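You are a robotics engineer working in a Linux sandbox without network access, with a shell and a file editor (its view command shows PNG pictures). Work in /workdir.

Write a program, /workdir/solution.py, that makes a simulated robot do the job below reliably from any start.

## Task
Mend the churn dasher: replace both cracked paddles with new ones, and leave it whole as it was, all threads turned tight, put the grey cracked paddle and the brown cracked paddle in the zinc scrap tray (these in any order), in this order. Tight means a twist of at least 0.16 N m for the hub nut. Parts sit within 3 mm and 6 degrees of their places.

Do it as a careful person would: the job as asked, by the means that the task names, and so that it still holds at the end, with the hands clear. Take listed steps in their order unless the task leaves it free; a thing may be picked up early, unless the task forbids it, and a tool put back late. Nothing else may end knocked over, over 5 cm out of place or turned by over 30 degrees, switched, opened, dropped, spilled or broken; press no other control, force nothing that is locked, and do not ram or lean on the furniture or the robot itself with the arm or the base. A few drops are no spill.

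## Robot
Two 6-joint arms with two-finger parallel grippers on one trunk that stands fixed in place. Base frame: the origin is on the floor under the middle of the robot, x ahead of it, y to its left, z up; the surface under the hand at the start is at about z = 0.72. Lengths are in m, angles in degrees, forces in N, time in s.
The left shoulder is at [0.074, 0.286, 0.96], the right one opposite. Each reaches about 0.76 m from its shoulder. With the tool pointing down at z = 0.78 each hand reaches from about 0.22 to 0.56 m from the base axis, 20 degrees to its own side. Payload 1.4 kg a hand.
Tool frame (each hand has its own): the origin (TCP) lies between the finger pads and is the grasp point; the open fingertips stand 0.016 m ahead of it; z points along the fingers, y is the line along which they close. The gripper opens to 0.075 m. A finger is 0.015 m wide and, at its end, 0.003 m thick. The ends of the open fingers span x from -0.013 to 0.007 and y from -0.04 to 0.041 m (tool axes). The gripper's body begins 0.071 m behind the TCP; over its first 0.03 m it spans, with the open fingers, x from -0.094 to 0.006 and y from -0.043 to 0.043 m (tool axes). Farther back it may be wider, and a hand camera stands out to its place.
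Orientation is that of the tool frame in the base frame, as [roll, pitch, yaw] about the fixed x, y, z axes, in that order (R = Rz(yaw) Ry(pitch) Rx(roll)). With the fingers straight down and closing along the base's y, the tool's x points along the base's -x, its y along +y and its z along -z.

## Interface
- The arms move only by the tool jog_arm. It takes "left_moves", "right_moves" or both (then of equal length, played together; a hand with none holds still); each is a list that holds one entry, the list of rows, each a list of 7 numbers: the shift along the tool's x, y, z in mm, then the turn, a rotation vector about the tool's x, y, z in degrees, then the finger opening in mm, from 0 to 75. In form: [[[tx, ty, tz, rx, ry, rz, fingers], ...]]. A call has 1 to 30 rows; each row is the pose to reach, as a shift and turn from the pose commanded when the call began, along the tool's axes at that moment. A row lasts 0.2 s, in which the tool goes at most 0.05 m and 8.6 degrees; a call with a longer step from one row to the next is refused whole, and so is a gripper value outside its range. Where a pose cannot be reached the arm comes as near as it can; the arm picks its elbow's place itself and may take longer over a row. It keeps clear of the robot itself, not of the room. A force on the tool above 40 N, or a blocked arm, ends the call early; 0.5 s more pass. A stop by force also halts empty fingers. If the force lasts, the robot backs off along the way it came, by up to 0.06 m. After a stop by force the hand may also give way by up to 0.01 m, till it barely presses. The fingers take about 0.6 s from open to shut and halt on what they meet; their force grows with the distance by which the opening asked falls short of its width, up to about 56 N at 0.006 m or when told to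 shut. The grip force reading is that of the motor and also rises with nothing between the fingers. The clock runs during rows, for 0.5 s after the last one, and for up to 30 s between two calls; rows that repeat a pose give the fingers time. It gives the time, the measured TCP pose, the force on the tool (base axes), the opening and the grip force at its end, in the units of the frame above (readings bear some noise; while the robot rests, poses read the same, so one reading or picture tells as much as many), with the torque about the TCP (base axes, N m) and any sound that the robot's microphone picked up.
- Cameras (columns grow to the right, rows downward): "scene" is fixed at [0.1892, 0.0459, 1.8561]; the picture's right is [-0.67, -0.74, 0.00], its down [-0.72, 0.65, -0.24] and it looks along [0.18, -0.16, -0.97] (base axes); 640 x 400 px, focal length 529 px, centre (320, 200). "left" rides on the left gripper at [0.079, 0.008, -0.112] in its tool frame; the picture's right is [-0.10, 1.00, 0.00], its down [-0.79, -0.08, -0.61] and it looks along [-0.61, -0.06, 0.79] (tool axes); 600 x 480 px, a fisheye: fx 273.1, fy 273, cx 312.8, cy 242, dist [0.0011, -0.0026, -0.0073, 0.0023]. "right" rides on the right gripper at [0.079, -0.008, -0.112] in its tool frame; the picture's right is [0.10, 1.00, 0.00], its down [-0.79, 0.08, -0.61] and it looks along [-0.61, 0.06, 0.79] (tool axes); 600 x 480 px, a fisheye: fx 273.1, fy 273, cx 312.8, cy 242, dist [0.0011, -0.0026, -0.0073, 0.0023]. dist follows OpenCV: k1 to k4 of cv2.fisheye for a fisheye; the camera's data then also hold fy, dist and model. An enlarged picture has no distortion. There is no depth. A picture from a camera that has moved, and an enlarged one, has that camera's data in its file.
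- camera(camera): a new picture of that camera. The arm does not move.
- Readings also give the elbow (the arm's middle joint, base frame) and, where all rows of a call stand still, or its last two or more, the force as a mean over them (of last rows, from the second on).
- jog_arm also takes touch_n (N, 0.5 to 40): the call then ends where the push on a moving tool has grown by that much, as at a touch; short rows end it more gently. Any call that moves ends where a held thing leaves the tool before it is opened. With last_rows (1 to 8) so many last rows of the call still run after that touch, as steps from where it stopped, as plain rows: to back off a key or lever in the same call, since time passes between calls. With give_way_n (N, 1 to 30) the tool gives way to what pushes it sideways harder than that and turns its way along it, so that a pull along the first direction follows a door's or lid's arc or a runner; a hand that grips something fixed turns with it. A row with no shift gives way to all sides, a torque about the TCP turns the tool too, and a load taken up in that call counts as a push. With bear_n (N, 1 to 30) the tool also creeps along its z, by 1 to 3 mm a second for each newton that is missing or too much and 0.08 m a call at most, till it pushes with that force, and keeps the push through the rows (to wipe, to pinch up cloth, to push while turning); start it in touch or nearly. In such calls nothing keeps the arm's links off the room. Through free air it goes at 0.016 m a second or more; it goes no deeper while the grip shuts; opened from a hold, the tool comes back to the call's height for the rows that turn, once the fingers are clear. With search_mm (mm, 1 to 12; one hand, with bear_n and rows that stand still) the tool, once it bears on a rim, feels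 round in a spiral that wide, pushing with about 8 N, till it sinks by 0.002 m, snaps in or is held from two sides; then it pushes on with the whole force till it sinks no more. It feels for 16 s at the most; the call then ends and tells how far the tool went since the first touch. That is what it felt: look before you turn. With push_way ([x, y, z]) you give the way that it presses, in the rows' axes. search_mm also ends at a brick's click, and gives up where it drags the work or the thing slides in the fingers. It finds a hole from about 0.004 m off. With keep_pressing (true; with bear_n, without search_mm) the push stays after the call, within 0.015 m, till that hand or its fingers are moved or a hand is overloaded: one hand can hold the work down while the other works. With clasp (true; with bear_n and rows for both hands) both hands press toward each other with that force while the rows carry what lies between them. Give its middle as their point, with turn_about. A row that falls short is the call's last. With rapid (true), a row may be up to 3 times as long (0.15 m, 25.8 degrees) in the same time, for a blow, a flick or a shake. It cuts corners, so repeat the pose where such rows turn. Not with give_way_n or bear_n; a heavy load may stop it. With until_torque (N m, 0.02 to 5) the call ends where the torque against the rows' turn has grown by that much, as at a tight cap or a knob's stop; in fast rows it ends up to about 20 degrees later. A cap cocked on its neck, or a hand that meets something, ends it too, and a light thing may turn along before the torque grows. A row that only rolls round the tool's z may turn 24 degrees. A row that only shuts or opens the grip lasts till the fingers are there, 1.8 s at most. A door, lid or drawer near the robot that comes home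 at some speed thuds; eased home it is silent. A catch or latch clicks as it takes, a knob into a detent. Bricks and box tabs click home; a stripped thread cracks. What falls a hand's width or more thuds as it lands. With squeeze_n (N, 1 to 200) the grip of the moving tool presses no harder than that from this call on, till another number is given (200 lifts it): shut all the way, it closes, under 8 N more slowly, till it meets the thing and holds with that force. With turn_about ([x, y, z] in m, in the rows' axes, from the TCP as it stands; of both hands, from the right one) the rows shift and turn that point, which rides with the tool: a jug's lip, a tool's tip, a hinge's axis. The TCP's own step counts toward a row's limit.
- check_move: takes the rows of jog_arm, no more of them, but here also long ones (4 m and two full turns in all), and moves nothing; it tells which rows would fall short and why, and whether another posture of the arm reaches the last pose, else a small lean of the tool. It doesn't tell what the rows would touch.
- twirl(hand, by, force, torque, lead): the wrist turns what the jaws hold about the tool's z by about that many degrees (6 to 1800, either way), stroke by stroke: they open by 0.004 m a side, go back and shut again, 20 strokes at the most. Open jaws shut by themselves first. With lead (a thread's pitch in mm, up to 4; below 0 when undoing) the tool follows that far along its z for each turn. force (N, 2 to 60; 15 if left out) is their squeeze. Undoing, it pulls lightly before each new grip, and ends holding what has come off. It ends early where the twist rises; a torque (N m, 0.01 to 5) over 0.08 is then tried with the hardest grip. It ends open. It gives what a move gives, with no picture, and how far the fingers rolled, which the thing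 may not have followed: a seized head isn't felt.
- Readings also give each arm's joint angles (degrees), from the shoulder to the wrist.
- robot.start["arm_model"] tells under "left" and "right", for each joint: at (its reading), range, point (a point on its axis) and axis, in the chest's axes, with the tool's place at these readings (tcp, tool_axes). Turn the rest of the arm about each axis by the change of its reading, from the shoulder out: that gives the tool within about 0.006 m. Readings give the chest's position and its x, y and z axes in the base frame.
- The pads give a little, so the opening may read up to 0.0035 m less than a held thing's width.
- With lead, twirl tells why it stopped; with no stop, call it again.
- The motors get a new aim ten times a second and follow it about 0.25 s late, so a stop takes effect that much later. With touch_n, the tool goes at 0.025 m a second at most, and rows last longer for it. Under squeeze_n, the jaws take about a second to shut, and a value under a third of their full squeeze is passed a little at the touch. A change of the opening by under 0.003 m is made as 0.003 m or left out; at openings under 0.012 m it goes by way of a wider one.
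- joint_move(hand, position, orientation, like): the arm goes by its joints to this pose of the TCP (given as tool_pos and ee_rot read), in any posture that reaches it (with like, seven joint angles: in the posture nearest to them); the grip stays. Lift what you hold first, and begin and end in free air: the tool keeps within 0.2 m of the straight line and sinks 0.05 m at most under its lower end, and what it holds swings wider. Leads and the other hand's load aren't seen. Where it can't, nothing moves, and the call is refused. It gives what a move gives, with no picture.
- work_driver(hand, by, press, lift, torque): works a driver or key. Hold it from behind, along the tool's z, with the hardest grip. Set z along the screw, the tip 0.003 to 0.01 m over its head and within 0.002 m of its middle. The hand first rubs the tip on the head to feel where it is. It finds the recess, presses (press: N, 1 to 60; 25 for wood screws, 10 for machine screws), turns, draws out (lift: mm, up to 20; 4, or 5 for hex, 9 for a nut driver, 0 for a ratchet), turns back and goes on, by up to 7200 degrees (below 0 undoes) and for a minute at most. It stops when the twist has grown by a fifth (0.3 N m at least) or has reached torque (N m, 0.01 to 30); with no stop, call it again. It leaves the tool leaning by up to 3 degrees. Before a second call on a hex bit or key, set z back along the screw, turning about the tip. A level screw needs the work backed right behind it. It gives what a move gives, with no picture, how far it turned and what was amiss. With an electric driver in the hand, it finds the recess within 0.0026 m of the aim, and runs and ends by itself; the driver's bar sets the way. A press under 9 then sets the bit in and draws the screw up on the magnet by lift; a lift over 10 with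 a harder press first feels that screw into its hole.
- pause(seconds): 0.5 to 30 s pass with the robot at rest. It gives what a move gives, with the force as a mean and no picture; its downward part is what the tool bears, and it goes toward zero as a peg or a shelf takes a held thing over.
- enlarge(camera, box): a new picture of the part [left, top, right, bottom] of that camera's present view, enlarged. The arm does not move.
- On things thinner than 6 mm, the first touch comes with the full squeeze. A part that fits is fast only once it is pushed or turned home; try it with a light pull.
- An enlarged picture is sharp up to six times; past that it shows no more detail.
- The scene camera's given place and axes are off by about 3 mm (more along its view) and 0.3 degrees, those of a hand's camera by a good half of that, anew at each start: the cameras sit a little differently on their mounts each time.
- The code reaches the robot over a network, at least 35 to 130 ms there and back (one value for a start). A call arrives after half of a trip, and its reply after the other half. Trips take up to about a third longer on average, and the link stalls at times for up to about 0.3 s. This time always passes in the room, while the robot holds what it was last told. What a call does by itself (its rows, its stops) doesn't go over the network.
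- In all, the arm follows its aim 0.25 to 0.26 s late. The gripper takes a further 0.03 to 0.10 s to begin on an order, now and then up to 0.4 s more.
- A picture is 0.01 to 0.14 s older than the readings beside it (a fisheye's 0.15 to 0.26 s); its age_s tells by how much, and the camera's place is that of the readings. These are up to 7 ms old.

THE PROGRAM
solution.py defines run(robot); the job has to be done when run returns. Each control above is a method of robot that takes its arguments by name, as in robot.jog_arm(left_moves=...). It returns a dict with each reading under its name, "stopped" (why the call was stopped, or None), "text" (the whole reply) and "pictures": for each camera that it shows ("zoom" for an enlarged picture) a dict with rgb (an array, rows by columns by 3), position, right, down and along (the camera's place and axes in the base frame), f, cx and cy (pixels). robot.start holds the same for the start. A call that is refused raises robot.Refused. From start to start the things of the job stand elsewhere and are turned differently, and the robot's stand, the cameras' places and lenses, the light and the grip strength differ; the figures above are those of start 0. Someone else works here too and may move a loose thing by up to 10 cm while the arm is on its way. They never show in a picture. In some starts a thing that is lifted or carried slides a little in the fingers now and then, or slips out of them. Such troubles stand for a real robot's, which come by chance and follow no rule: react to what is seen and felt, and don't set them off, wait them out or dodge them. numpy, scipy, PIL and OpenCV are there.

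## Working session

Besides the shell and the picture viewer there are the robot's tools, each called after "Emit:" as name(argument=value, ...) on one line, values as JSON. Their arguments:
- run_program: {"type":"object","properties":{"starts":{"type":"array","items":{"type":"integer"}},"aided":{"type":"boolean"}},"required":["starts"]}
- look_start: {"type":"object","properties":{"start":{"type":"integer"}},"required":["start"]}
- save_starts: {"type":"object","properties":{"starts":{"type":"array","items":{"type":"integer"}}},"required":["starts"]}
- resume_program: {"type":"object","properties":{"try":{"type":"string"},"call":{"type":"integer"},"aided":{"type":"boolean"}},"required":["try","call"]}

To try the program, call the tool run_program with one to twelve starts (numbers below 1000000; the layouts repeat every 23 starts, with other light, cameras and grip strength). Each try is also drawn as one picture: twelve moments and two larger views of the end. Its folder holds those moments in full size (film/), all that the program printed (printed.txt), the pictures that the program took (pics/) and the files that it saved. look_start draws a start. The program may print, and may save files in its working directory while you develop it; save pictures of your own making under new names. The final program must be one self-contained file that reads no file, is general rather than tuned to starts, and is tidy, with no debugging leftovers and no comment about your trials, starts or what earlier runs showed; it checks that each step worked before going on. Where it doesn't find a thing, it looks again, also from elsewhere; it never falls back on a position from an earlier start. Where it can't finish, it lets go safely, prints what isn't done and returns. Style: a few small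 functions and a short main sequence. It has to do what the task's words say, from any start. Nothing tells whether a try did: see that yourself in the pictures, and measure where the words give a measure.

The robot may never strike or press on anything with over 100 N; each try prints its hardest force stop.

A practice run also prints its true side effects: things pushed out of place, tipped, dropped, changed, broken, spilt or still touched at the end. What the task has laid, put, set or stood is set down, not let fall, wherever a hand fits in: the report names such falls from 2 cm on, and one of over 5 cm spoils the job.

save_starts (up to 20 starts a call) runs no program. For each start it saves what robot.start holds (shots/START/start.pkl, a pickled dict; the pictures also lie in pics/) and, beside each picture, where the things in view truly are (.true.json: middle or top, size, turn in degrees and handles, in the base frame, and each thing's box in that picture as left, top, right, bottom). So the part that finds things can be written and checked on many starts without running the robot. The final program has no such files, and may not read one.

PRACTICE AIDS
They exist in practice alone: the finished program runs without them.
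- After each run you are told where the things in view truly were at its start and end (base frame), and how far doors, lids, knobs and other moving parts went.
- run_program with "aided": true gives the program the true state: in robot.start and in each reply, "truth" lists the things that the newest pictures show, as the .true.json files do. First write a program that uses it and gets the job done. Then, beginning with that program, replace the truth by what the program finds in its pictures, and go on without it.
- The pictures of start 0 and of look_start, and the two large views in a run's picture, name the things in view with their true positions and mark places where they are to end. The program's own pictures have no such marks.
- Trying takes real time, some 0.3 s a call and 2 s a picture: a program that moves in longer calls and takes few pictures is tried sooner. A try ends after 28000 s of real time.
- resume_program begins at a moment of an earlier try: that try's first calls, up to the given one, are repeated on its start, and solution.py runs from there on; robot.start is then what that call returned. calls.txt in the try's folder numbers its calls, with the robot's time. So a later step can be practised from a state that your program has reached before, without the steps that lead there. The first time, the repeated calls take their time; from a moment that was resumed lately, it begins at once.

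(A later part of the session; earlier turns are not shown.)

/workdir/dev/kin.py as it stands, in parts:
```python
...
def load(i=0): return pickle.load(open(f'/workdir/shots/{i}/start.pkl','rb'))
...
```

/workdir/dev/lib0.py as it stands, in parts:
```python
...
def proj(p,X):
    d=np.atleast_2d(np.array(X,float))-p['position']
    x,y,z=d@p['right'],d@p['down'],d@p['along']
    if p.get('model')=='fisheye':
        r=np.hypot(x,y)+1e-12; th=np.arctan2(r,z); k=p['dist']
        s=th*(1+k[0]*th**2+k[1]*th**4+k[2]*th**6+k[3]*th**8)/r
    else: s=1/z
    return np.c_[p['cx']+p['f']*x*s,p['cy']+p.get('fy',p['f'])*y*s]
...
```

View /workdir/v/a.png

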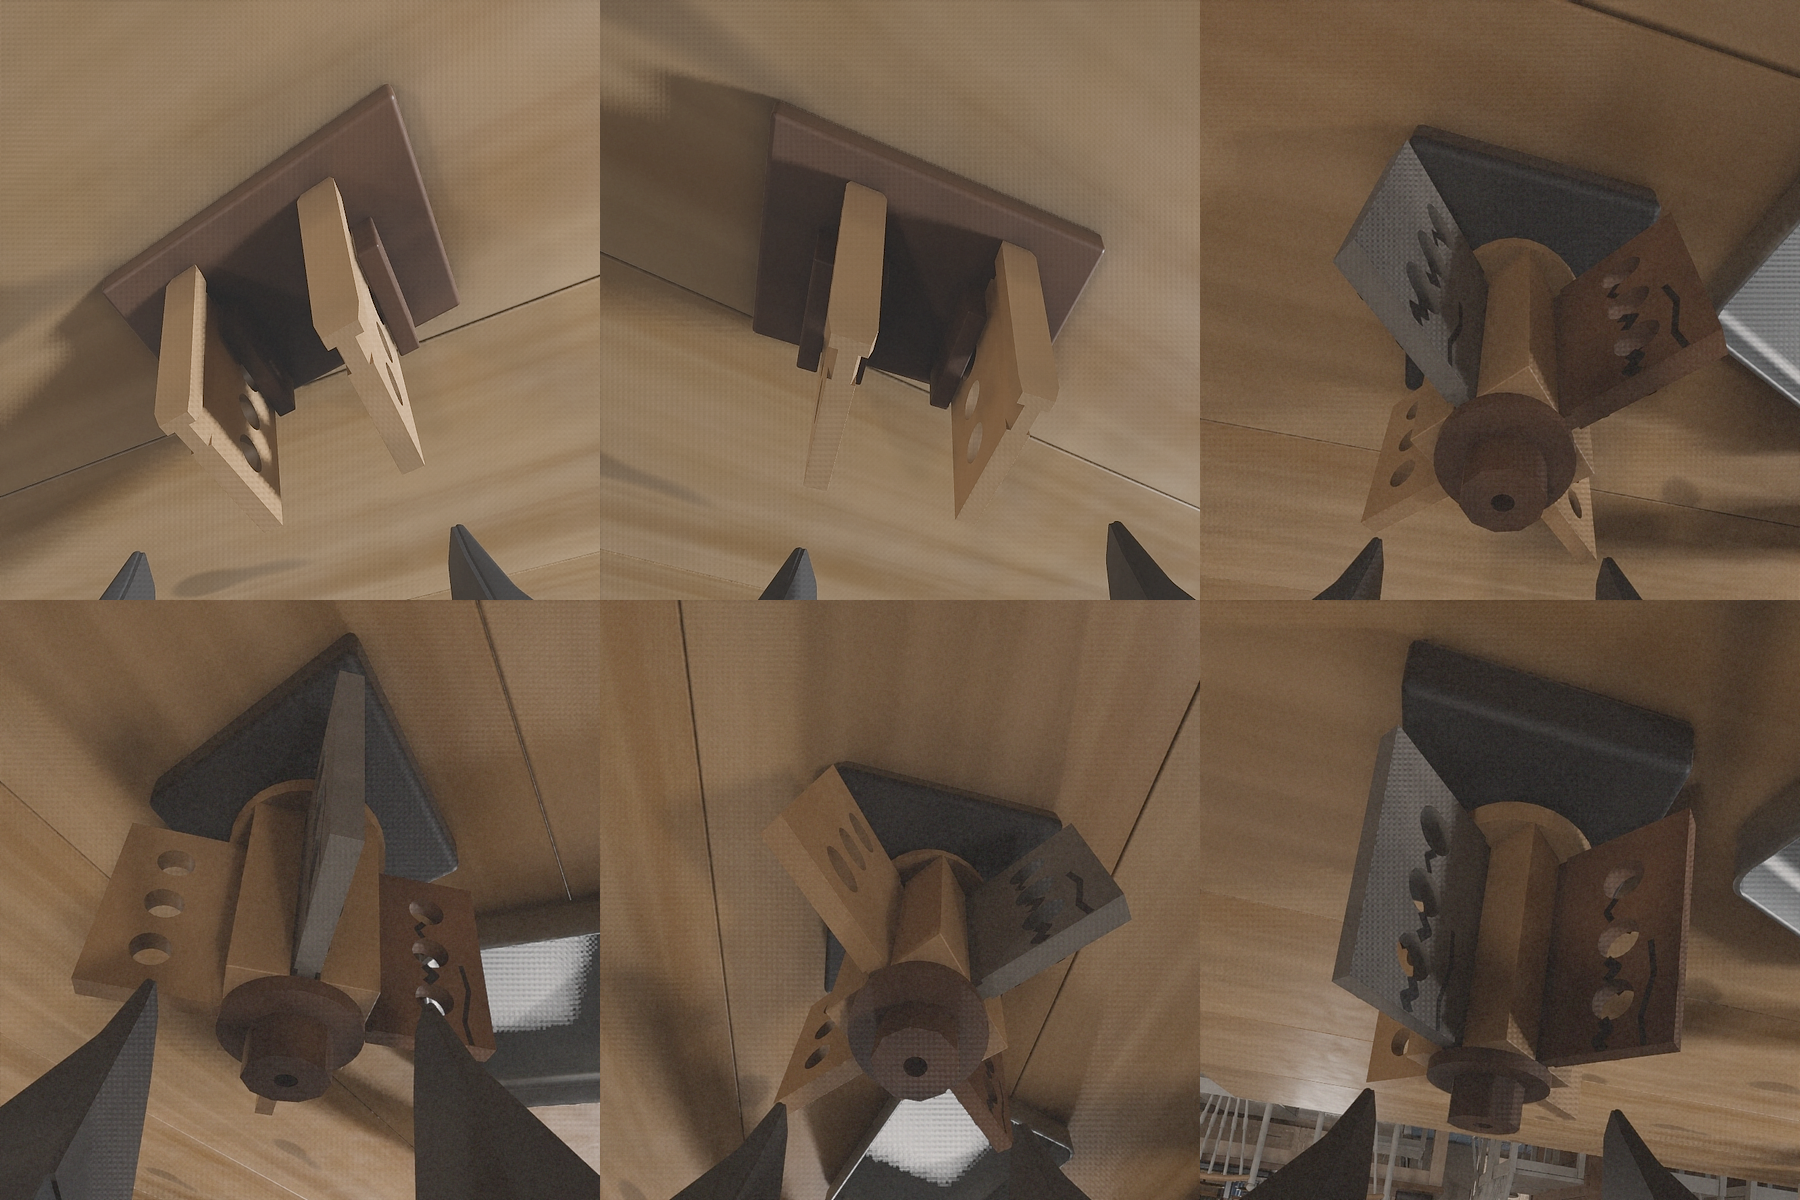

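```bash
cd /workdir; cat > dev/vis0.py <<'EOF'
import numpy as np, cv2
from scipy.spatial.transform import Rotation as Rot
from scipy.spatial import ConvexHull
np.set_printoptions(precision=4,suppress=True,linewidth=170)
def pose(p=(0,0,0),R=np.eye(3)):
    T=np.eye(4); T[:3,:3]=R; T[:3,3]=p; return T
def flat(x=0,y=0,z=0,yaw=0): return pose((x,y,z),Rot.from_euler('z',yaw,degrees=True).as_matrix())
def apply(T,P): return P@T[:3,:3].T+T[:3,3]
def twist(v): return pose(v[:3],Rot.from_rotvec(v[3:]).as_matrix())
def untwist(T): return np.r_[T[:3,3],Rot.from_matrix(T[:3,:3]).as_rotvec()]
inv=np.linalg.inv
def campose(p): return pose(p['position'],Rot.from_matrix(np.c_[p['right'],p['down'],p['along']]).as_matrix())
def pix(p,Pc): return Pc[...,:2]/Pc[...,2:]*p['f']+[p['cx'],p['cy']]-0.5
class Shape:
    """samples: pos, tangent, normal a, normal b, smooth; solids: plane lists"""
    def __init__(s): s.pos=[];s.tan=[];s.na=[];s.nb=[];s.sm=[];s.tag=[];s.solids=[]
    def edge(s,a,b,na,nb,n,smooth=False,tag=''):
        a=np.array(a,float);b=np.array(b,float);t=(b-a)/np.linalg.norm(b-a)
        for u in (np.arange(n)+.5)/n:
            s.pos.append(a+(b-a)*u);s.tan.append(t);s.na.append(na);s.nb.append(nb);s.sm.append(smooth);s.tag.append(tag)
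    def prism(s,poly,z0,z1,nh,nv,smooth=False,tag='',skip=()):
        poly=np.array(poly,float);m=len(poly);d=np.roll(poly,-1,0)-poly
        N=np.c_[d[:,1],-d[:,0],np.zeros(m)];N/=np.linalg.norm(N,axis=1)[:,None]
        for i in range(m):
            a,b=poly[i],poly[(i+1)%m];k=nh[i%len(nh)] if isinstance(nh,(list,tuple)) else nh
            if 'top' not in skip: s.edge([*a,z1],[*b,z1],N[i],[0,0,1],k,tag=tag+'top')
            if 'bot' not in skip: s.edge([*a,z0],[*b,z0],N[i],[0,0,-1],k,tag=tag+'bot')
            s.edge([*a,z0],[*a,z1],N[i],N[i-1],nv[i%len(nv)] if isinstance(nv,(list,tuple)) else nv,smooth,tag=tag+'side')
        s.solids.append(np.vstack([np.c_[N,-(N[:,:2]*poly).sum(1)],[0,0,1,-z1],[0,0,-1,z0]]))
    def ring(s,c,u,v,r,normal,n,tag=''):
        c,u,v=map(np.array,(c,u,v))
        for a in np.arange(n)*2*np.pi/n:
            s.pos.append(c+r*(u*np.cos(a)+v*np.sin(a)));s.tan.append(v*np.cos(a)-u*np.sin(a));s.na.append(normal);s.nb.append(normal);s.sm.append(False);s.tag.append(tag)
    def add(s,o,T=np.eye(4),tag=''):
        R=T[:3,:3]
        if len(o.pos):
            s.pos+=list(apply(T,np.array(o.pos)));s.tan+=list(np.array(o.tan)@R.T);s.na+=list(np.array(o.na)@R.T);s.nb+=list(np.array(o.nb)@R.T);s.sm+=list(o.sm);s.tag+=[tag+t for t in o.tag]
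        s.solids+=[P@inv(T) for P in o.solids]
        return s
    def done(s):
        for k in('pos','tan','na','nb','sm','tag'): setattr(s,k,np.array(getattr(s,k)))
        return s
def rect(x0,x1,w): return [(x0,-w/2),(x1,-w/2),(x1,w/2),(x0,w/2)]
def ngon(r,n,ph=0): a=np.arange(n)*2*np.pi/n+ph; return np.c_[np.cos(a),np.sin(a)]*r
G=dict(L=.065,H=.09,hw=.015,ht=.006,nw=.006,nl=.008,bw=.009,hr=.007,hx=.009,hz=.022,hz0=0.,
  pr=.0453,pz=.089,base=.055,bh=.014,dr=.037,dz=.004,body=.024,slot=.004,bz=.134,fr=.027,fz0=.134,fh=.005,kr=.017,kz=.158,nh=.004,
  rl=.042,rw=.065,rh=.012,ry=.03,rx=0.,jx0=-.012,jx1=.03,jy0=.006,jy1=.011,jh=.034,rpz=.0565)
def paddle(g):
    s=Shape();L=g['L']/2;H=g['H']/2;x1=-L+g['ht'];x2=x1+g['nl']
    s.prism(rect(-L,x1,g['hw']),-H+.006,H,[2,3],20,tag='head',skip=('bot',))
    s.prism(rect(x1,x2,g['nw']),-H,H,[2,0],0,tag='neck')
    s.prism(rect(x2,L,g['bw']),-H,H,[12,2],20,tag='blade')
    for k in(-1,0,1):
        for sg in(-1,1): s.ring([g['hx'],sg*g['bw']/2,g['hz0']+k*g['hz']],[1,0,0],[0,0,1],g['hr'],[0,sg,0],12,tag='hole')
    return s
def nut(g):
    s=Shape();s.prism(ngon(g['fr'],40),g['fz0'],g['fz0']+g['fh'],1,1,True,tag='fl')
    s.prism(ngon(g['kr'],10,g.get('kph',0)),g['fz0']+g['fh'],g['kz'],2,4,tag='kn')
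    s.ring([0,0,g['kz']],[1,0,0],[0,1,0],g['nh'],[0,0,1],10,tag='nh')
    return s
def rbox(a,b,r,n=3):
    P=[]
    for k,(sx,sy) in enumerate(((1,-1),(1,1),(-1,1),(-1,-1))):
        for t in np.linspace(-90,0,n)+90*k: P.append((sx*(a-r)+r*np.cos(np.radians(t)),sy*(b-r)+r*np.sin(np.radians(t))))
    return P
def hub(g):
    s=Shape(); s.prism(rbox(g['base'],g['base'],.004),0,g['bh'],[0,0,22],[0,2,0],tag='base')
    z0=g['pz']-g['H']/2
    s.prism(ngon(g['dr'],40),z0-g['dz'],z0,1,0,tag='disc')
    b=g['body'];w=g['slot']
    for k in range(4):
        q=Shape();q.prism([(w,w),(b,w),(b,b),(w,b)],z0,g['bz'],[0,5,5,0],[0,0,20,0],tag='body');s.add(q,flat(yaw=45+90*k))
    return s
def dasher(g):
    s=hub(g).add(nut(g),tag='nut')
    p=paddle(g)
    for k in range(4): s.add(p,flat(yaw=45+90*k)@flat(g['pr'],0,g['pz']),tag='p')
    return s.done()
def rest(g):
    s=Shape(); s.prism(rect(g['rx']-g['rl'],g['rx']+g['rl'],2*g['rw']),0,g['rh'],[18,26],2,tag='rest')
    p=paddle(g)
    for sg in(-1,1):
        s.add(p,flat(0,sg*g['ry'],g['rpz']),tag='p')
        for k in(-1,1):
            q=Shape();q.prism(rect(g['jx0'],g['jx1'],g['jy1']-g['jy0']),g['rh'],g['jh'],[8,1],4,tag='jaw');s.add(q,flat(0,sg*g['ry']+k*(g['jy0']+g['jy1'])/2))
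    return s.done()
def visible(s,eye,extra=()):
    d=eye-s.pos;a=(s.na*d).sum(1);b=(s.nb*d).sum(1)
    ok=np.where(s.sm,a*b<0,(a>0)|(b>0));i=np.flatnonzero(ok)
    P=s.pos[i];keep=np.ones(len(i),bool)
    for S in list(s.solids)+list(extra):
        f0=P@S[:,:3].T+S[:,3]+2e-4;f1=S[:,:3]@eye+S[:,3]+2e-4
        t=f0/np.where(np.abs(f0-f1)<1e-12,1e-12,f0-f1)
        lo=np.where(f1<f0,t,0).max(1).clip(0);hi=np.where(f1>=f0,t,1).min(1).clip(None,1)
        keep&=lo>=hi
    return i[keep]
def prep(p,sig=0.8):
    return cv2.GaussianBlur(np.log(p['rgb'].astype(np.float32)+12),(0,0),sig)
def profiles(img,u,n,R,step=1.0,tl=3):
    t=np.c_[-n[:,1],n[:,0]];r=np.arange(-R-1,R+2)*step;k=np.arange(-tl,tl+1)
    XY=(u[:,None,None]+n[:,None,None]*r[None,:,None,None]+t[:,None,None]*k[None,None,:,None]).astype(np.float32).reshape(len(u),-1,2)
    V=cv2.remap(img,XY[...,0],XY[...,1],cv2.INTER_LINEAR,borderMode=cv2.BORDER_REPLICATE).reshape(len(u),len(r),len(k),3).mean(2)
    return np.linalg.norm(V[:,2:]-V[:,:-2],axis=2),r[1:-1]
def sample(s,p,M,extra=()):
    i=visible(s,inv(M)[:3,3],[S@M for S in extra]);P=apply(M,s.pos[i]);u=pix(p,P)
    t=pix(p,P+1e-3*s.tan[i]@M[:3,:3].T)-u;l=np.linalg.norm(t,axis=1)+1e-9;n=np.c_[t[:,1],-t[:,0]]/l[:,None]
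    H,W=p['rgb'].shape[:2];ok=(u[:,0]>4)&(u[:,0]<W-5)&(u[:,1]>4)&(u[:,1]<H-5)&(P[:,2]>.02)&(l>.25e-3*p['f']/P[:,2])
    return i[ok],P[ok],u[ok],n[ok]
def measure(img,u,n,sig):
    step=max(1,sig/3);g,r=profiles(img,u,n,int(3*sig/step)+2,step)
    pk=(g>=np.roll(g,1,1))&(g>np.roll(g,-1,1));pk[:,[0,-1]]=False
    den=np.roll(g,1,1)-2*g+np.roll(g,-1,1);off=r+step*.5*(np.roll(g,1,1)-np.roll(g,-1,1))/np.where(pk,den-1e-9,1)
    w=pk*g**2/(g**2+.06**2)*np.exp(-.5*(np.where(pk,off,0)/sig)**2)
    W=w.sum(1);return (w*np.where(pk,off,0)).sum(1)/(W+1e-9),W/(W+.3),w.max(1)
def fit(s,p,M,img=None,sigs=(8,6,4,3,2,2,1.5,1.2,1,1),extra=(),prior=(.01,.06)):
    img=prep(p) if img is None else img;M0=M
    for sig in sigs:
        i,P,u,n=sample(s,p,M,extra);d,w,q=measure(img,u,n,sig)
        g=np.c_[n,-(n*P[:,:2]).sum(1)/P[:,2]]*(p['f']/P[:,2:]);J=np.c_[g,np.cross(P,g)]
        Wp=np.diag(1/np.repeat(prior,3)**2);A=J.T@(J*w[:,None])/sig**2/5+Wp
        M=twist(np.linalg.solve(A,J.T@(w*d)/sig**2/5-Wp@untwist(M@inv(M0))))@M
    return M,q.mean()
def shift(s,p,M,img,R=60,extra=(),top=3):
    i,P,u,n=sample(s,p,M,extra);k=3;sm=cv2.GaussianBlur(img,(0,0),1.5)
    gx=cv2.Sobel(sm,-1,1,0,scale=.5);gy=cv2.Sobel(sm,-1,0,1,scale=.5);ch=[]
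    for a in np.arange(12)*np.pi/12:
        e=np.linalg.norm(gx*np.cos(a)+gy*np.sin(a),axis=2).astype(np.float32);o=np.linalg.norm(-gx*np.sin(a)+gy*np.cos(a),axis=2).astype(np.float32)
        e=(e-o).clip(0);e=e/(e+.06);ch.append(np.pad(cv2.resize(cv2.GaussianBlur(e,(0,0),2),None,fx=1/k,fy=1/k,interpolation=cv2.INTER_AREA),R//k+2))
    r=R//k;S=np.zeros((2*r+1,2*r+1),np.float32);b=np.round(np.arctan2(n[:,1],n[:,0])/np.pi*12).astype(int)%12
    for (x,y),c in zip((u/k).astype(int)+2,b): S+=ch[c][y:y+2*r+1,x:x+2*r+1]
    pk=np.argwhere(S==cv2.dilate(S,np.ones((5,5))));pk=sorted(pk,key=lambda a:-S[tuple(a)])[:top];c=P.mean(0);out=[]
    for y,x in pk:
        c2=c+np.r_[(x-r)*k,(y-r)*k,0]*c[2]/p['f'];out.append(pose(R=Rot.align_vectors([c2],[c])[0].as_matrix())@M)
    return out
def draw(s,p,M,z=2,extra=()):
    im=cv2.resize((255*(p['rgb'][:,:,::-1]/255.)**.6).astype(np.uint8),None,fx=z,fy=z,interpolation=cv2.INTER_CUBIC)
    i,P,u,n=sample(s,p,M,extra)
    for a in u: cv2.circle(im,tuple(np.round(((a+.5)*z-.5)*8).astype(int)),8,(0,255,0),-1,cv2.LINE_AA,3)
    return im
EOF
cat > dev/t1.py <<'EOF'
from vis0 import *
import pickle,time
D=dasher(G);Rs=rest(G);items=[]
for st in (1,11,13,19,21,6):
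    log=pickle.load(open(f'../runs/008_start{st}/log.pkl','rb'))
    tr=log[0]['truth']+log[1]['truth']
    nut=[t for t in tr if t['name']=='hub nut'][0]['centre'];P=[t for t in tr if t['name']=='paddle' and t['centre'][1]>0]
    P=list({tuple(t['centre']):t for t in P}.values());c=(np.array(P[0]['centre'])+P[1]['centre'])/2
    for k,e in enumerate(log):
        p=e['pic'];isr=k in(1,2,3);s=Rs if isr else D;W=flat(c[0],c[1],.72,P[0]['yaw']) if isr else flat(nut[0],nut[1],.72)
        M0=inv(campose(p))@W;img=prep(p);t0=time.time()
        cand=[fit(s,p,pose(R=Rot.from_rotvec(np.radians(a)*(M[:3,3]+M[:3,2]*.08)/np.linalg.norm(M[:3,3]+M[:3,2]*.08)).as_matrix())@M,img,prior=(.01,.06) if k>1 else (.003,.005)) for M in shift(s,p,M0,img) for a in((-3,0,3) if k>1 else (0,))]
        M,q=max(cand,key=lambda a:a[1])
        items.append(dict(st=st,k=k,p=p,M=M,W=W,isr=isr,read=e['read'],cam=e['cam']))
        print(st,k,round(q,2),end=' | ')
    print(time.time()-t0)
pickle.dump(items,open('items.pkl','wb'))
sel=[it for it in items if it['st']==6 and it['k'] in(2,5,6,8)]
ims=[draw(Rs if it['isr'] else D,it['p'],it['M'],1.5) for it in sel]
cv2.imwrite('../v/a.png',np.vstack([np.hstack(ims[:2]),np.hstack(ims[2:])]))
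EOF
cd dev; python3 t1.py
```

```text
1 0 0.53 | 1 1 0.55 | 1 2 0.5 | 1 3 0.57 | 1 4 0.51 | 1 5 0.48 | 1 6 0.46 | 1 7 0.51 | 1 8 0.47 | 1 9 0.45 | 1 10 0.48 | 1.8933422565460205
11 0 0.68 | 11 1 0.58 | 11 2 0.28 | 11 3 0.51 | 11 4 0.44 | 11 5 0.38 | 11 6 0.35 | 11 7 0.5 | 11 8 0.44 | 11 9 0.36 | 11 10 0.27 | 1.7833657264709473
13 0 0.53 | 13 1 0.55 | 13 2 0.6 | 13 3 0.55 | 13 4 0.54 | 13 5 0.5 | 13 6 0.34 | 13 7 0.54 | 13 8 0.43 | 13 9 0.43 | 13 10 0.47 | 1.8411142826080322
19 0 0.53 | 19 1 0.59 | 19 2 0.55 | 19 3 0.6 | 19 4 0.49 | 19 5 0.44 | 19 6 0.35 | 19 7 0.28 | 19 8 0.44 | 19 9 0.37 | 19 10 0.42 | 2.022481679916382
21 0 0.55 | 21 1 0.65 | 21 2 0.56 | 21 3 0.58 | 21 4 0.49 | 21 5 0.38 | 21 6 0.33 | 21 7 0.36 | 21 8 0.34 | 21 9 0.35 | 21 10 0.38 | 1.5717613697052002
6 0 0.62 | 6 1 0.64 | 6 2 0.61 | 6 3 0.58 | 6 4 0.44 | 6 5 0.35 | 6 6 0.37 | 6 7 0.37 | 6 8 0.4 | 6 9 0.39 | 6 10 0.35 | 1.534653902053833
```

View /workdir/v/a.png

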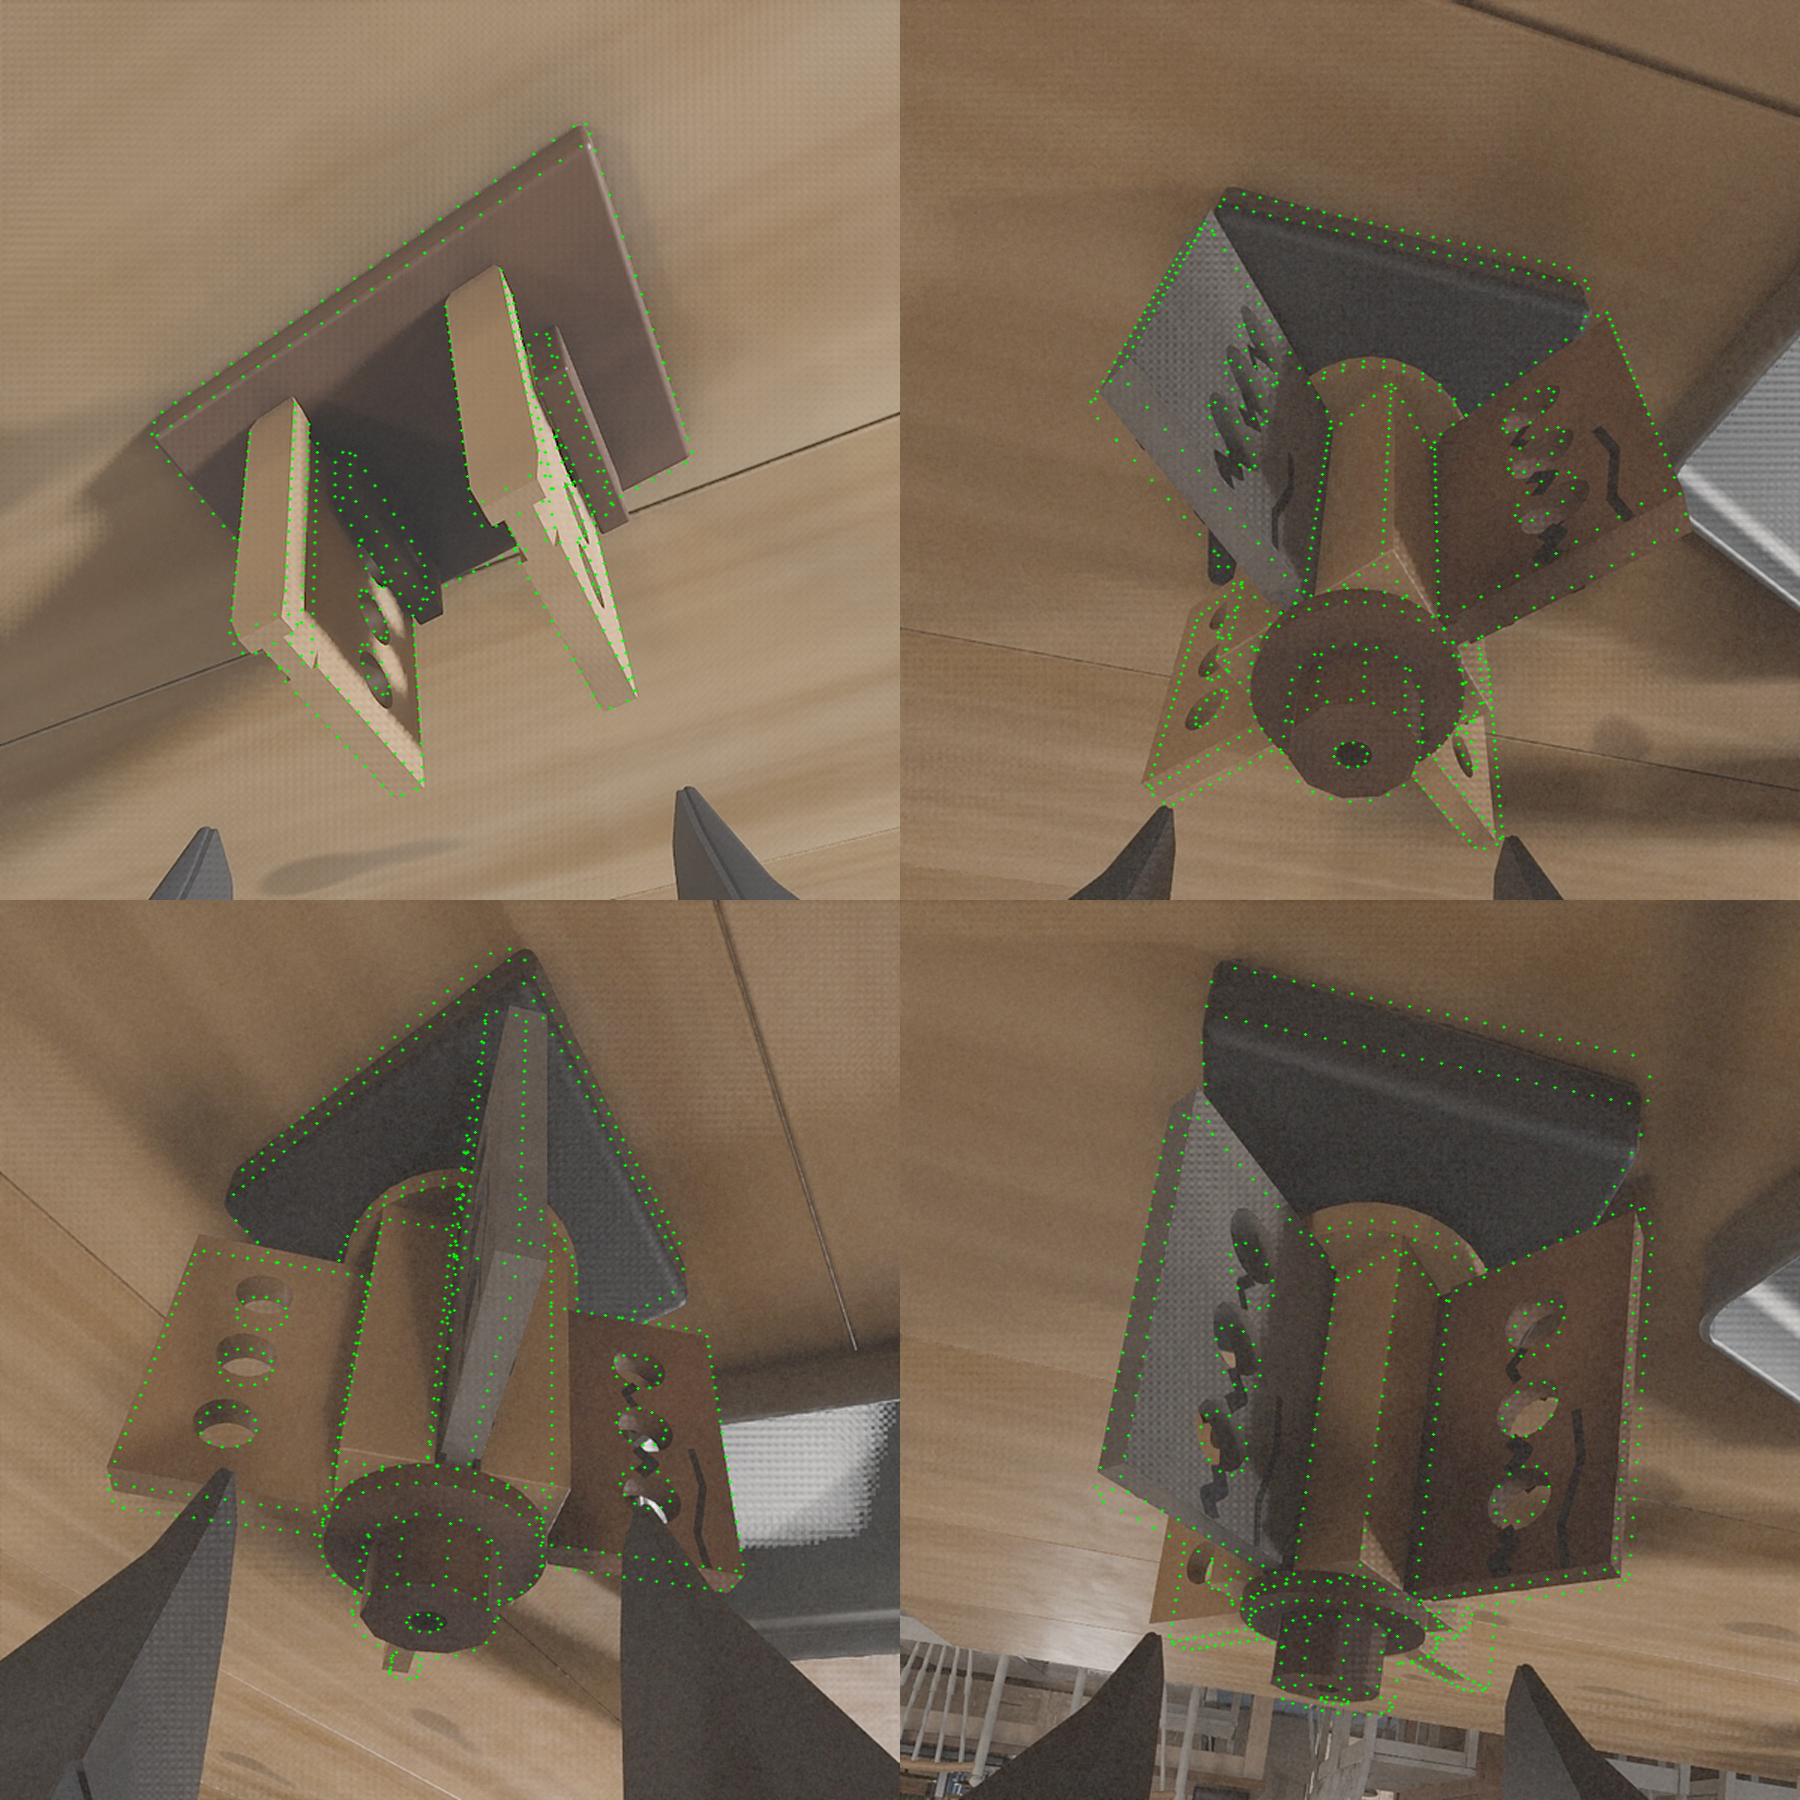

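```bash
cd /workdir/dev; cat > ba.py <<'EOF'
from vis0 import *
def bundle(items,g,keys,sigs,models,relock=()):
    g=dict(g)
    for it in items:
        if 'img' not in it: it['img']=prep(it['p'])
    for r,sig in enumerate(sigs):
        S={k:f(g) for k,f in models.items()}
        dS={k:np.stack([(f({**g,q:g[q]+1e-5}).pos-S[k].pos)/1e-5 for q in keys],-1) for k,f in models.items()}
        A=np.eye(len(keys))/.003**2;b=np.zeros(len(keys));qs=[]
        for it in items:
            s=S[it['m']];p=it['p'];M=it['M'];ex=it.get('extra',())
            if r in relock:
                c=(M[:3,3]+M[:3,2]*.08);c/=np.linalg.norm(c)
                cand=[fit(s,p,M,it['img'])]+[fit(s,p,pose(R=Rot.from_rotvec(np.radians(a)*c).as_matrix())@N,it['img']) for N in shift(s,p,inv(campose(p))@it['W'],it['img']) for a in(-3,0,3)]
                M=max(cand,key=lambda a:a[1])[0]
            M,q=fit(s,p,M,it['img'],(sig*1.5,sig,sig),prior=(.01,.06) if it['cam']!='scene' else (.002,.002));it['M']=M;it['q']=q;qs.append(q)
            i,P,u,n=sample(s,p,M);d,w,_=measure(it['img'],u,n,sig)
            gg=np.c_[n,-(n*P[:,:2]).sum(1)/P[:,2]]*(p['f']/P[:,2:]);J=np.c_[gg,np.cross(P,gg)]
            K=np.einsum('ij,ijk->ik',gg@M[:3,:3],dS[it['m']][i]);w=w/sig**2
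            JJ=J.T@(J*w[:,None])+np.eye(6);JK=J.T@(K*w[:,None])
            A+=K.T@(K*w[:,None])-JK.T@np.linalg.solve(JJ,JK);b+=K.T@(w*d)-JK.T@np.linalg.solve(JJ,J.T@(w*d))
        for q,v in zip(keys,np.linalg.solve(A,b)): g[q]+=1.5*v
    print('q',np.mean(qs),np.sort(qs)[:8]);print({k:round(float(g[k])*1000,2) for k in keys})
    return g
EOF
cat > t2.py <<'EOF'
from ba import *
import pickle
items=pickle.load(open('items.pkl','rb'))
for it in items: it['m']='rest' if it['isr'] else 'dasher'
g=dict(G);g['kph']=0.;g['bh']=.02
keys='hw ht nw nl bw hr hx hz hz0 base bh dr dz body bz fh kr kz nh rl rw rh rx jx0 jx1 jy0 jy1 jh fr pr L'.split()
m=dict(rest=rest,dasher=dasher)
g=bundle(items,g,keys[:-3],[4,4,4,3,3,3,3,2,2,2],m,relock=(0,4,8))
g=bundle(items,g,keys,[2,2,2,1.5,1.5,1.5,1,1,1,1],m,relock=(0,))
for it in items: del it['img']
pickle.dump((items,g),open('items2.pkl','wb'))
sel=[it for it in items if it['st']==6 and it['k'] in(2,5,6,8)]
ims=[draw(m[it['m']](g),it['p'],it['M'],1.5) for it in sel]
cv2.imwrite('../v/a.png',np.vstack([np.hstack(ims[:2]),np.hstack(ims[2:])]))
for it in items:
    if it['cam']!='scene':
        h=it['cam'];T=pose(it['read'][h+'_tool_pos'],Rot.from_euler('xyz',it['read'][h+'_ee_rot'],degrees=True).as_matrix())
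        Tt=it['W']@inv(it['M'])@inv(campose(it['p']))@T;e=untwist(inv(T)@Tt)
        print(it['st'],it['k'],round(it['q'],2),'base mm',np.round((Tt-T)[:3,3]*1e3,1),'rot',np.round(np.degrees(T[:3,:3]@e[3:]),1),'tool mm',np.round(e[:3]*1e3,1),'rot',np.round(np.degrees(e[3:]),1))
EOF
time python3 t2.py
```

```text
q 0.8086277163589567 [0.7369 0.7373 0.7408 0.7538 0.7551 0.7577 0.762  0.7621]
{'hw': 14.76, 'ht': 7.0, 'nw': 6.12, 'nl': 5.07, 'bw': 8.76, 'hr': 7.71, 'hx': 9.67, 'hz': 24.77, 'hz0': 0.15, 'base': 53.93, 'bh': 20.95, 'dr': 35.87, 'dz': 4.87, 'body': 25.7, 'bz': 134.45, 'fh': 6.53, 'kr': 15.89, 'kz': 158.48, 'nh': 4.05, 'rl': 41.46, 'rw': 64.06, 'rh': 11.32, 'rx': -0.02, 'jx0': -11.72, 'jx1': 35.43, 'jy0': 4.47, 'jy1': 13.68, 'jh': 33.49}
q 0.7370608319194629 [0.6401 0.6616 0.6699 0.6726 0.6739 0.6779 0.6808 0.6832]
{'hw': 14.78, 'ht': 7.03, 'nw': 5.93, 'nl': 3.78, 'bw': 8.9, 'hr': 7.81, 'hx': 9.52, 'hz': 24.94, 'hz0': -0.04, 'base': 54.57, 'bh': 17.88, 'dr': 36.32, 'dz': 8.34, 'body': 26.02, 'bz': 134.64, 'fh': 6.82, 'kr': 16.06, 'kz': 158.93, 'nh': 4.15, 'rl': 41.61, 'rw': 63.95, 'rh': 10.91, 'rx': -0.32, 'jx0': -11.5, 'jx1': 35.6, 'jy0': 5.01, 'jy1': 13.68, 'jh': 32.95, 'fr': 27.01, 'pr': 46.03, 'L': 65.35}
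1 2 0.7 base mm [-0.8  1.9 -2.3] rot [2.4 0.8 2.6] tool mm [2.7 0.4 1.5] rot [-1.5  2.4 -2.2]
1 3 0.68 base mm [ 0.9  3.3 -2.7] rot [1.6 0.2 3. ] tool mm [0.4 3.4 2.7] rot [-2.5  0.4 -2.3]
1 4 0.73 base mm [-3.7  1.7  4.3] rot [1.5 0.  0.6] tool mm [ 2.   1.6 -5.3] rot [-1.6  0.  -0.1]
1 5 0.76 base mm [-3.5  1.1  3.8] rot [ 1.4 -0.1  0.6] tool mm [ 1.9  1.  -4.7] rot [-1.5 -0.1 -0. ]
1 6 0.72 base mm [-2.8  1.5  4.2] rot [ 1.3 -0.4  0.5] tool mm [-0.5  3.1 -4.2] rot [-0.7 -1.2 -0.3]
1 7 0.77 base mm [-2.3 -1.1  3.2] rot [ 1.5 -0.6 -0.1] tool mm [ 0.5  2.3 -3.3] rot [ 0.6 -1.5  0. ]
1 8 0.76 base mm [-5.1  2.   3.1] rot [ 0.9 -0.1  1.2] tool mm [ 1.4  2.1 -5.8] rot [-1.4 -0.1 -0.2]
1 9 0.73 base mm [-2.2  3.2  3.5] rot [2.2 0.2 0.4] tool mm [ 2.4  0.8 -4.6] rot [-1.5  1.7  0.1]
1 10 0.76 base mm [-0.2  3.3  4. ] rot [ 1.9 -0.5  0.6] tool mm [ 2.6 -0.1 -4.5] rot [-0.7  1.9 -0.5]
11 2 0.68 base mm [ 2.6 -0.7  3.7] rot [ 2.7 -3.  -4.2] tool mm [-3.6 -1.  -2.6] rot [-0.9 -3.3  4.7]
11 3 0.69 base mm [-1.  -1.1  2.7] rot [ 2.2 -2.3 -4.4] tool mm [ 0.4  0.2 -3. ] rot [ 2.2 -3.   4. ]
11 4 0.67 base mm [-4.2 -0.5  5.1] rot [ 1.1 -3.6  3.4] tool mm [ 2.2 -0.4 -6.2] rot [-2.1 -3.6 -2.8]
11 5 0.69 base mm [-5.4 -0.7  4.4] rot [ 1.  -3.4  3.4] tool mm [ 3.6 -0.7 -6. ] rot [-2.1 -3.5 -2.8]
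11 6 0.7 base mm [-1.6 -0.6  4.9] rot [ 0.8 -4.7  3.2] tool mm [-0.2  0.7 -5.1] rot [ 1.4 -3.9 -3.9]
11 7 0.78 base mm [ 5.9  0.3 13.5] rot [ 2.4 -7.   2.7] tool mm [ -2.8  -6.2 -13.1] rot [ 6.4 -2.4 -4. ]
11 8 0.69 base mm [-6.3  0.4 10.8] rot [-0.7 -3.8  3.3] tool mm [ -3.    0.4 -12.2] rot [-1.7 -3.8 -2.9]
11 9 0.67 base mm [-5.4  4.2  4.3] rot [ 2.  -2.5  3.1] tool mm [ 4.9 -0.9 -6.4] rot [-4.1 -0.3 -1.8]
11 10 0.75 base mm [ 2.5  5.8 15.8] rot [ 2.3 -6.   3.1] tool mm [  2.4   2.8 -16.6] rot [-6.6  2.  -1.8]
13 2 0.71 base mm [ 0.4 -0.7  2.2] rot [ 1.  -0.  -1.8] tool mm [-1.4 -0.3 -1.8] rot [-0.2  0.5  2. ]
13 3 0.66 base mm [-0.3  1.7  0.7] rot [ 0.8  0.3 -1.8] tool mm [-0.5  1.7 -0.6] rot [-0.1  0.1  2. ]
13 4 0.79 base mm [ 1.5 -0.6  1.9] rot [-0.5 -1.2 -2.8] tool mm [-2.1 -0.6 -1.3] rot [ 1.4 -1.2  2.4]
13 5 0.77 base mm [0.8 1.5 1.6] rot [-0.5 -1.1 -2.6] tool mm [-1.3  1.5 -1.2] rot [ 1.3 -1.1  2.2]
13 6 0.74 base mm [-1.7  1.2  0.9] rot [-1.2 -0.4 -2.5] tool mm [-0.  2. -1.] rot [1.9 0.5 2. ]
13 7 0.82 base mm [-2.  -1.   1.2] rot [-1.6 -0.9 -2.6] tool mm [ 0.8  2.  -1.4] rot [1.4 1.7 2.4]
13 8 0.75 base mm [-0.5 -2.   3.7] rot [ 0.8 -1.1 -2.6] tool mm [-2.2 -2.1 -3. ] rot [ 1.3 -1.1  2.4]
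13 9 0.79 base mm [ 2.3 -1.2  2.5] rot [-0.6 -2.1 -1.7] tool mm [-3.1  0.8 -1.5] rot [-0.4 -1.9  1.9]
13 10 0.8 base mm [ 2.6 -3.2  0.5] rot [-1.2 -2.1 -1.9] tool mm [-3.3  2.6  0.1] rot [-1.8 -1.2  2.3]
19 2 0.64 base mm [-0.7  2.1  0.9] rot [-1.4  1.7  1.2] tool mm [ 1.2  1.6 -1.4] rot [ 1.5  0.9 -1.8]
19 3 0.68 base mm [1.1 2.2 0.4] rot [-1.7  1.6  1.1] tool mm [-1.9  1.6  0.3] rot [ 0.6  2.1 -1.4]
19 4 0.72 base mm [-5.7  1.   2.3] rot [ 0.5  1.2 -3.1] tool mm [ 4.6  1.  -4. ] rot [0.6 1.2 3.1]
19 5 0.73 base mm [-6.5  2.9  1.7] rot [ 0.6  1.2 -2.8] tool mm [ 5.5  2.8 -3.8] rot [0.5 1.2 2.8]
19 6 0.67 base mm [-8.2 -1.1  1.9] rot [-0.1  1.9 -2.9] tool mm [ 5.6  5.  -4.1] rot [-0.2  1.4  3.2]
19 7 0.71 base mm [-5.2 -7.3  3.4] rot [-0.7  1.5 -3.2] tool mm [ 6.6  5.1 -4.7] rot [-0.8  0.7  3.4]
19 8 0.7 base mm [-6.   0.2 -2.1] rot [ 1.5  1.2 -2.4] tool mm [ 5.8  0.3 -2.7] rot [0.6 1.2 2.7]
19 9 0.73 base mm [-2.3  3.4  2.1] rot [ 0.4  0.3 -2.6] tool mm [ 3.   0.9 -3.4] rot [0.8 0.4 2.5]
19 10 0.77 base mm [2.6 2.4 2.8] rot [-0.2  0.1 -2.8] tool mm [ 1.8  2.6 -3.2] rot [ 0.6 -0.2  2.8]
21 2 0.72 base mm [-4.3 -0.   1.2] rot [-0.9  0.9 -3. ] tool mm [ 3.2 -1.9 -2.5] rot [2.2 0.4 2.4]
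21 3 0.71 base mm [-6.6 -1.2  0.9] rot [-1.3  1.1 -3.1] tool mm [ 5.8  1.5 -3.1] rot [1.7 1.6 2.6]
21 4 0.73 base mm [-0.6  1.7  1.8] rot [ 2.4  1.  -4.5] tool mm [-0.1  1.7 -1.8] rot [-0.7  1.   5. ]
21 5 0.75 base mm [-1.3  2.9  1.3] rot [ 2.5  0.9 -4.2] tool mm [ 0.8  2.9 -1.6] rot [-0.9  0.9  4.8]
21 6 0.71 base mm [-5.1  0.4  1.7] rot [ 1.6  1.9 -4.4] tool mm [ 2.5  3.9 -2.7] rot [-0.9  0.2  5. ]
21 7 0.76 base mm [-5.  -5.6  1.4] rot [ 0.6  1.4 -5.1] tool mm [ 5.2  5.  -2.5] rot [-0.4 -0.6  5.2]
21 8 0.68 base mm [-2.5  1.2 -0.7] rot [ 3.6  1.5 -3.1] tool mm [ 2.3  1.2 -1.3] rot [-0.5  1.5  4.7]
21 9 0.8 base mm [2.4 1.7 1. ] rot [ 2.4 -0.1 -4.4] tool mm [-0.8  2.9 -0.7] rot [-0.1  1.5  4.7]
21 10 0.81 base mm [ 6.8 -1.1  1.4] rot [ 1.3 -0.7 -4.6] tool mm [-1.4  6.8 -1.2] rot [0.2 1.3 4.6]
6 2 0.76 base mm [-1.8 -0.9  1.9] rot [ 1.2 -0.9  1.1] tool mm [ 0.8 -1.4 -2.3] rot [-1.7 -0.5 -0.5]
6 3 0.69 base mm [-0.5 -1.7  1.3] rot [ 1.  -1.5  0.8] tool mm [ 0.8 -1.2 -1.7] rot [-0.3 -1.8 -0.7]
6 4 0.75 base mm [-0.8 -2.6  4.7] rot [-0.7 -0.6  5.4] tool mm [-0.8 -2.6 -4.7] rot [-1.1 -0.5 -5.3]
6 5 0.75 base mm [-0.9 -2.7  4.1] rot [-0.8 -0.6  5.4] tool mm [-0.6 -2.7 -4.1] rot [-1.1 -0.5 -5.3]
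6 6 0.74 base mm [ 2.4 -0.3  4.8] rot [-0.5 -2.1  5.4] tool mm [-3. -2. -4.] rot [-0.  -1.2 -5.7]
6 7 0.79 base mm [4.9 0.9 3.9] rot [ 1. -2.  5.] tool mm [-1.6 -4.9 -3.6] rot [ 1.  -1.1 -5.3]
6 8 0.75 base mm [-3.1 -2.6  5.1] rot [-3.1 -0.6  4.5] tool mm [-1.2 -2.6 -5.8] rot [-0.9 -0.6 -5.4]
6 9 0.71 base mm [-3.8  0.2  4. ] rot [-0.   0.9  5.2] tool mm [ 1.2 -2.5 -4.8] rot [-1.3  0.7 -5.1]
6 10 0.77 base mm [-3.7  4.5  4.3] rot [ 1.4 -0.1  5.5] tool mm [ 3.6 -3.6 -5.1] rot [-1.1  1.4 -5.3]
real	9m33.101s
user	8m47.216s
sys	0m42.269s
```

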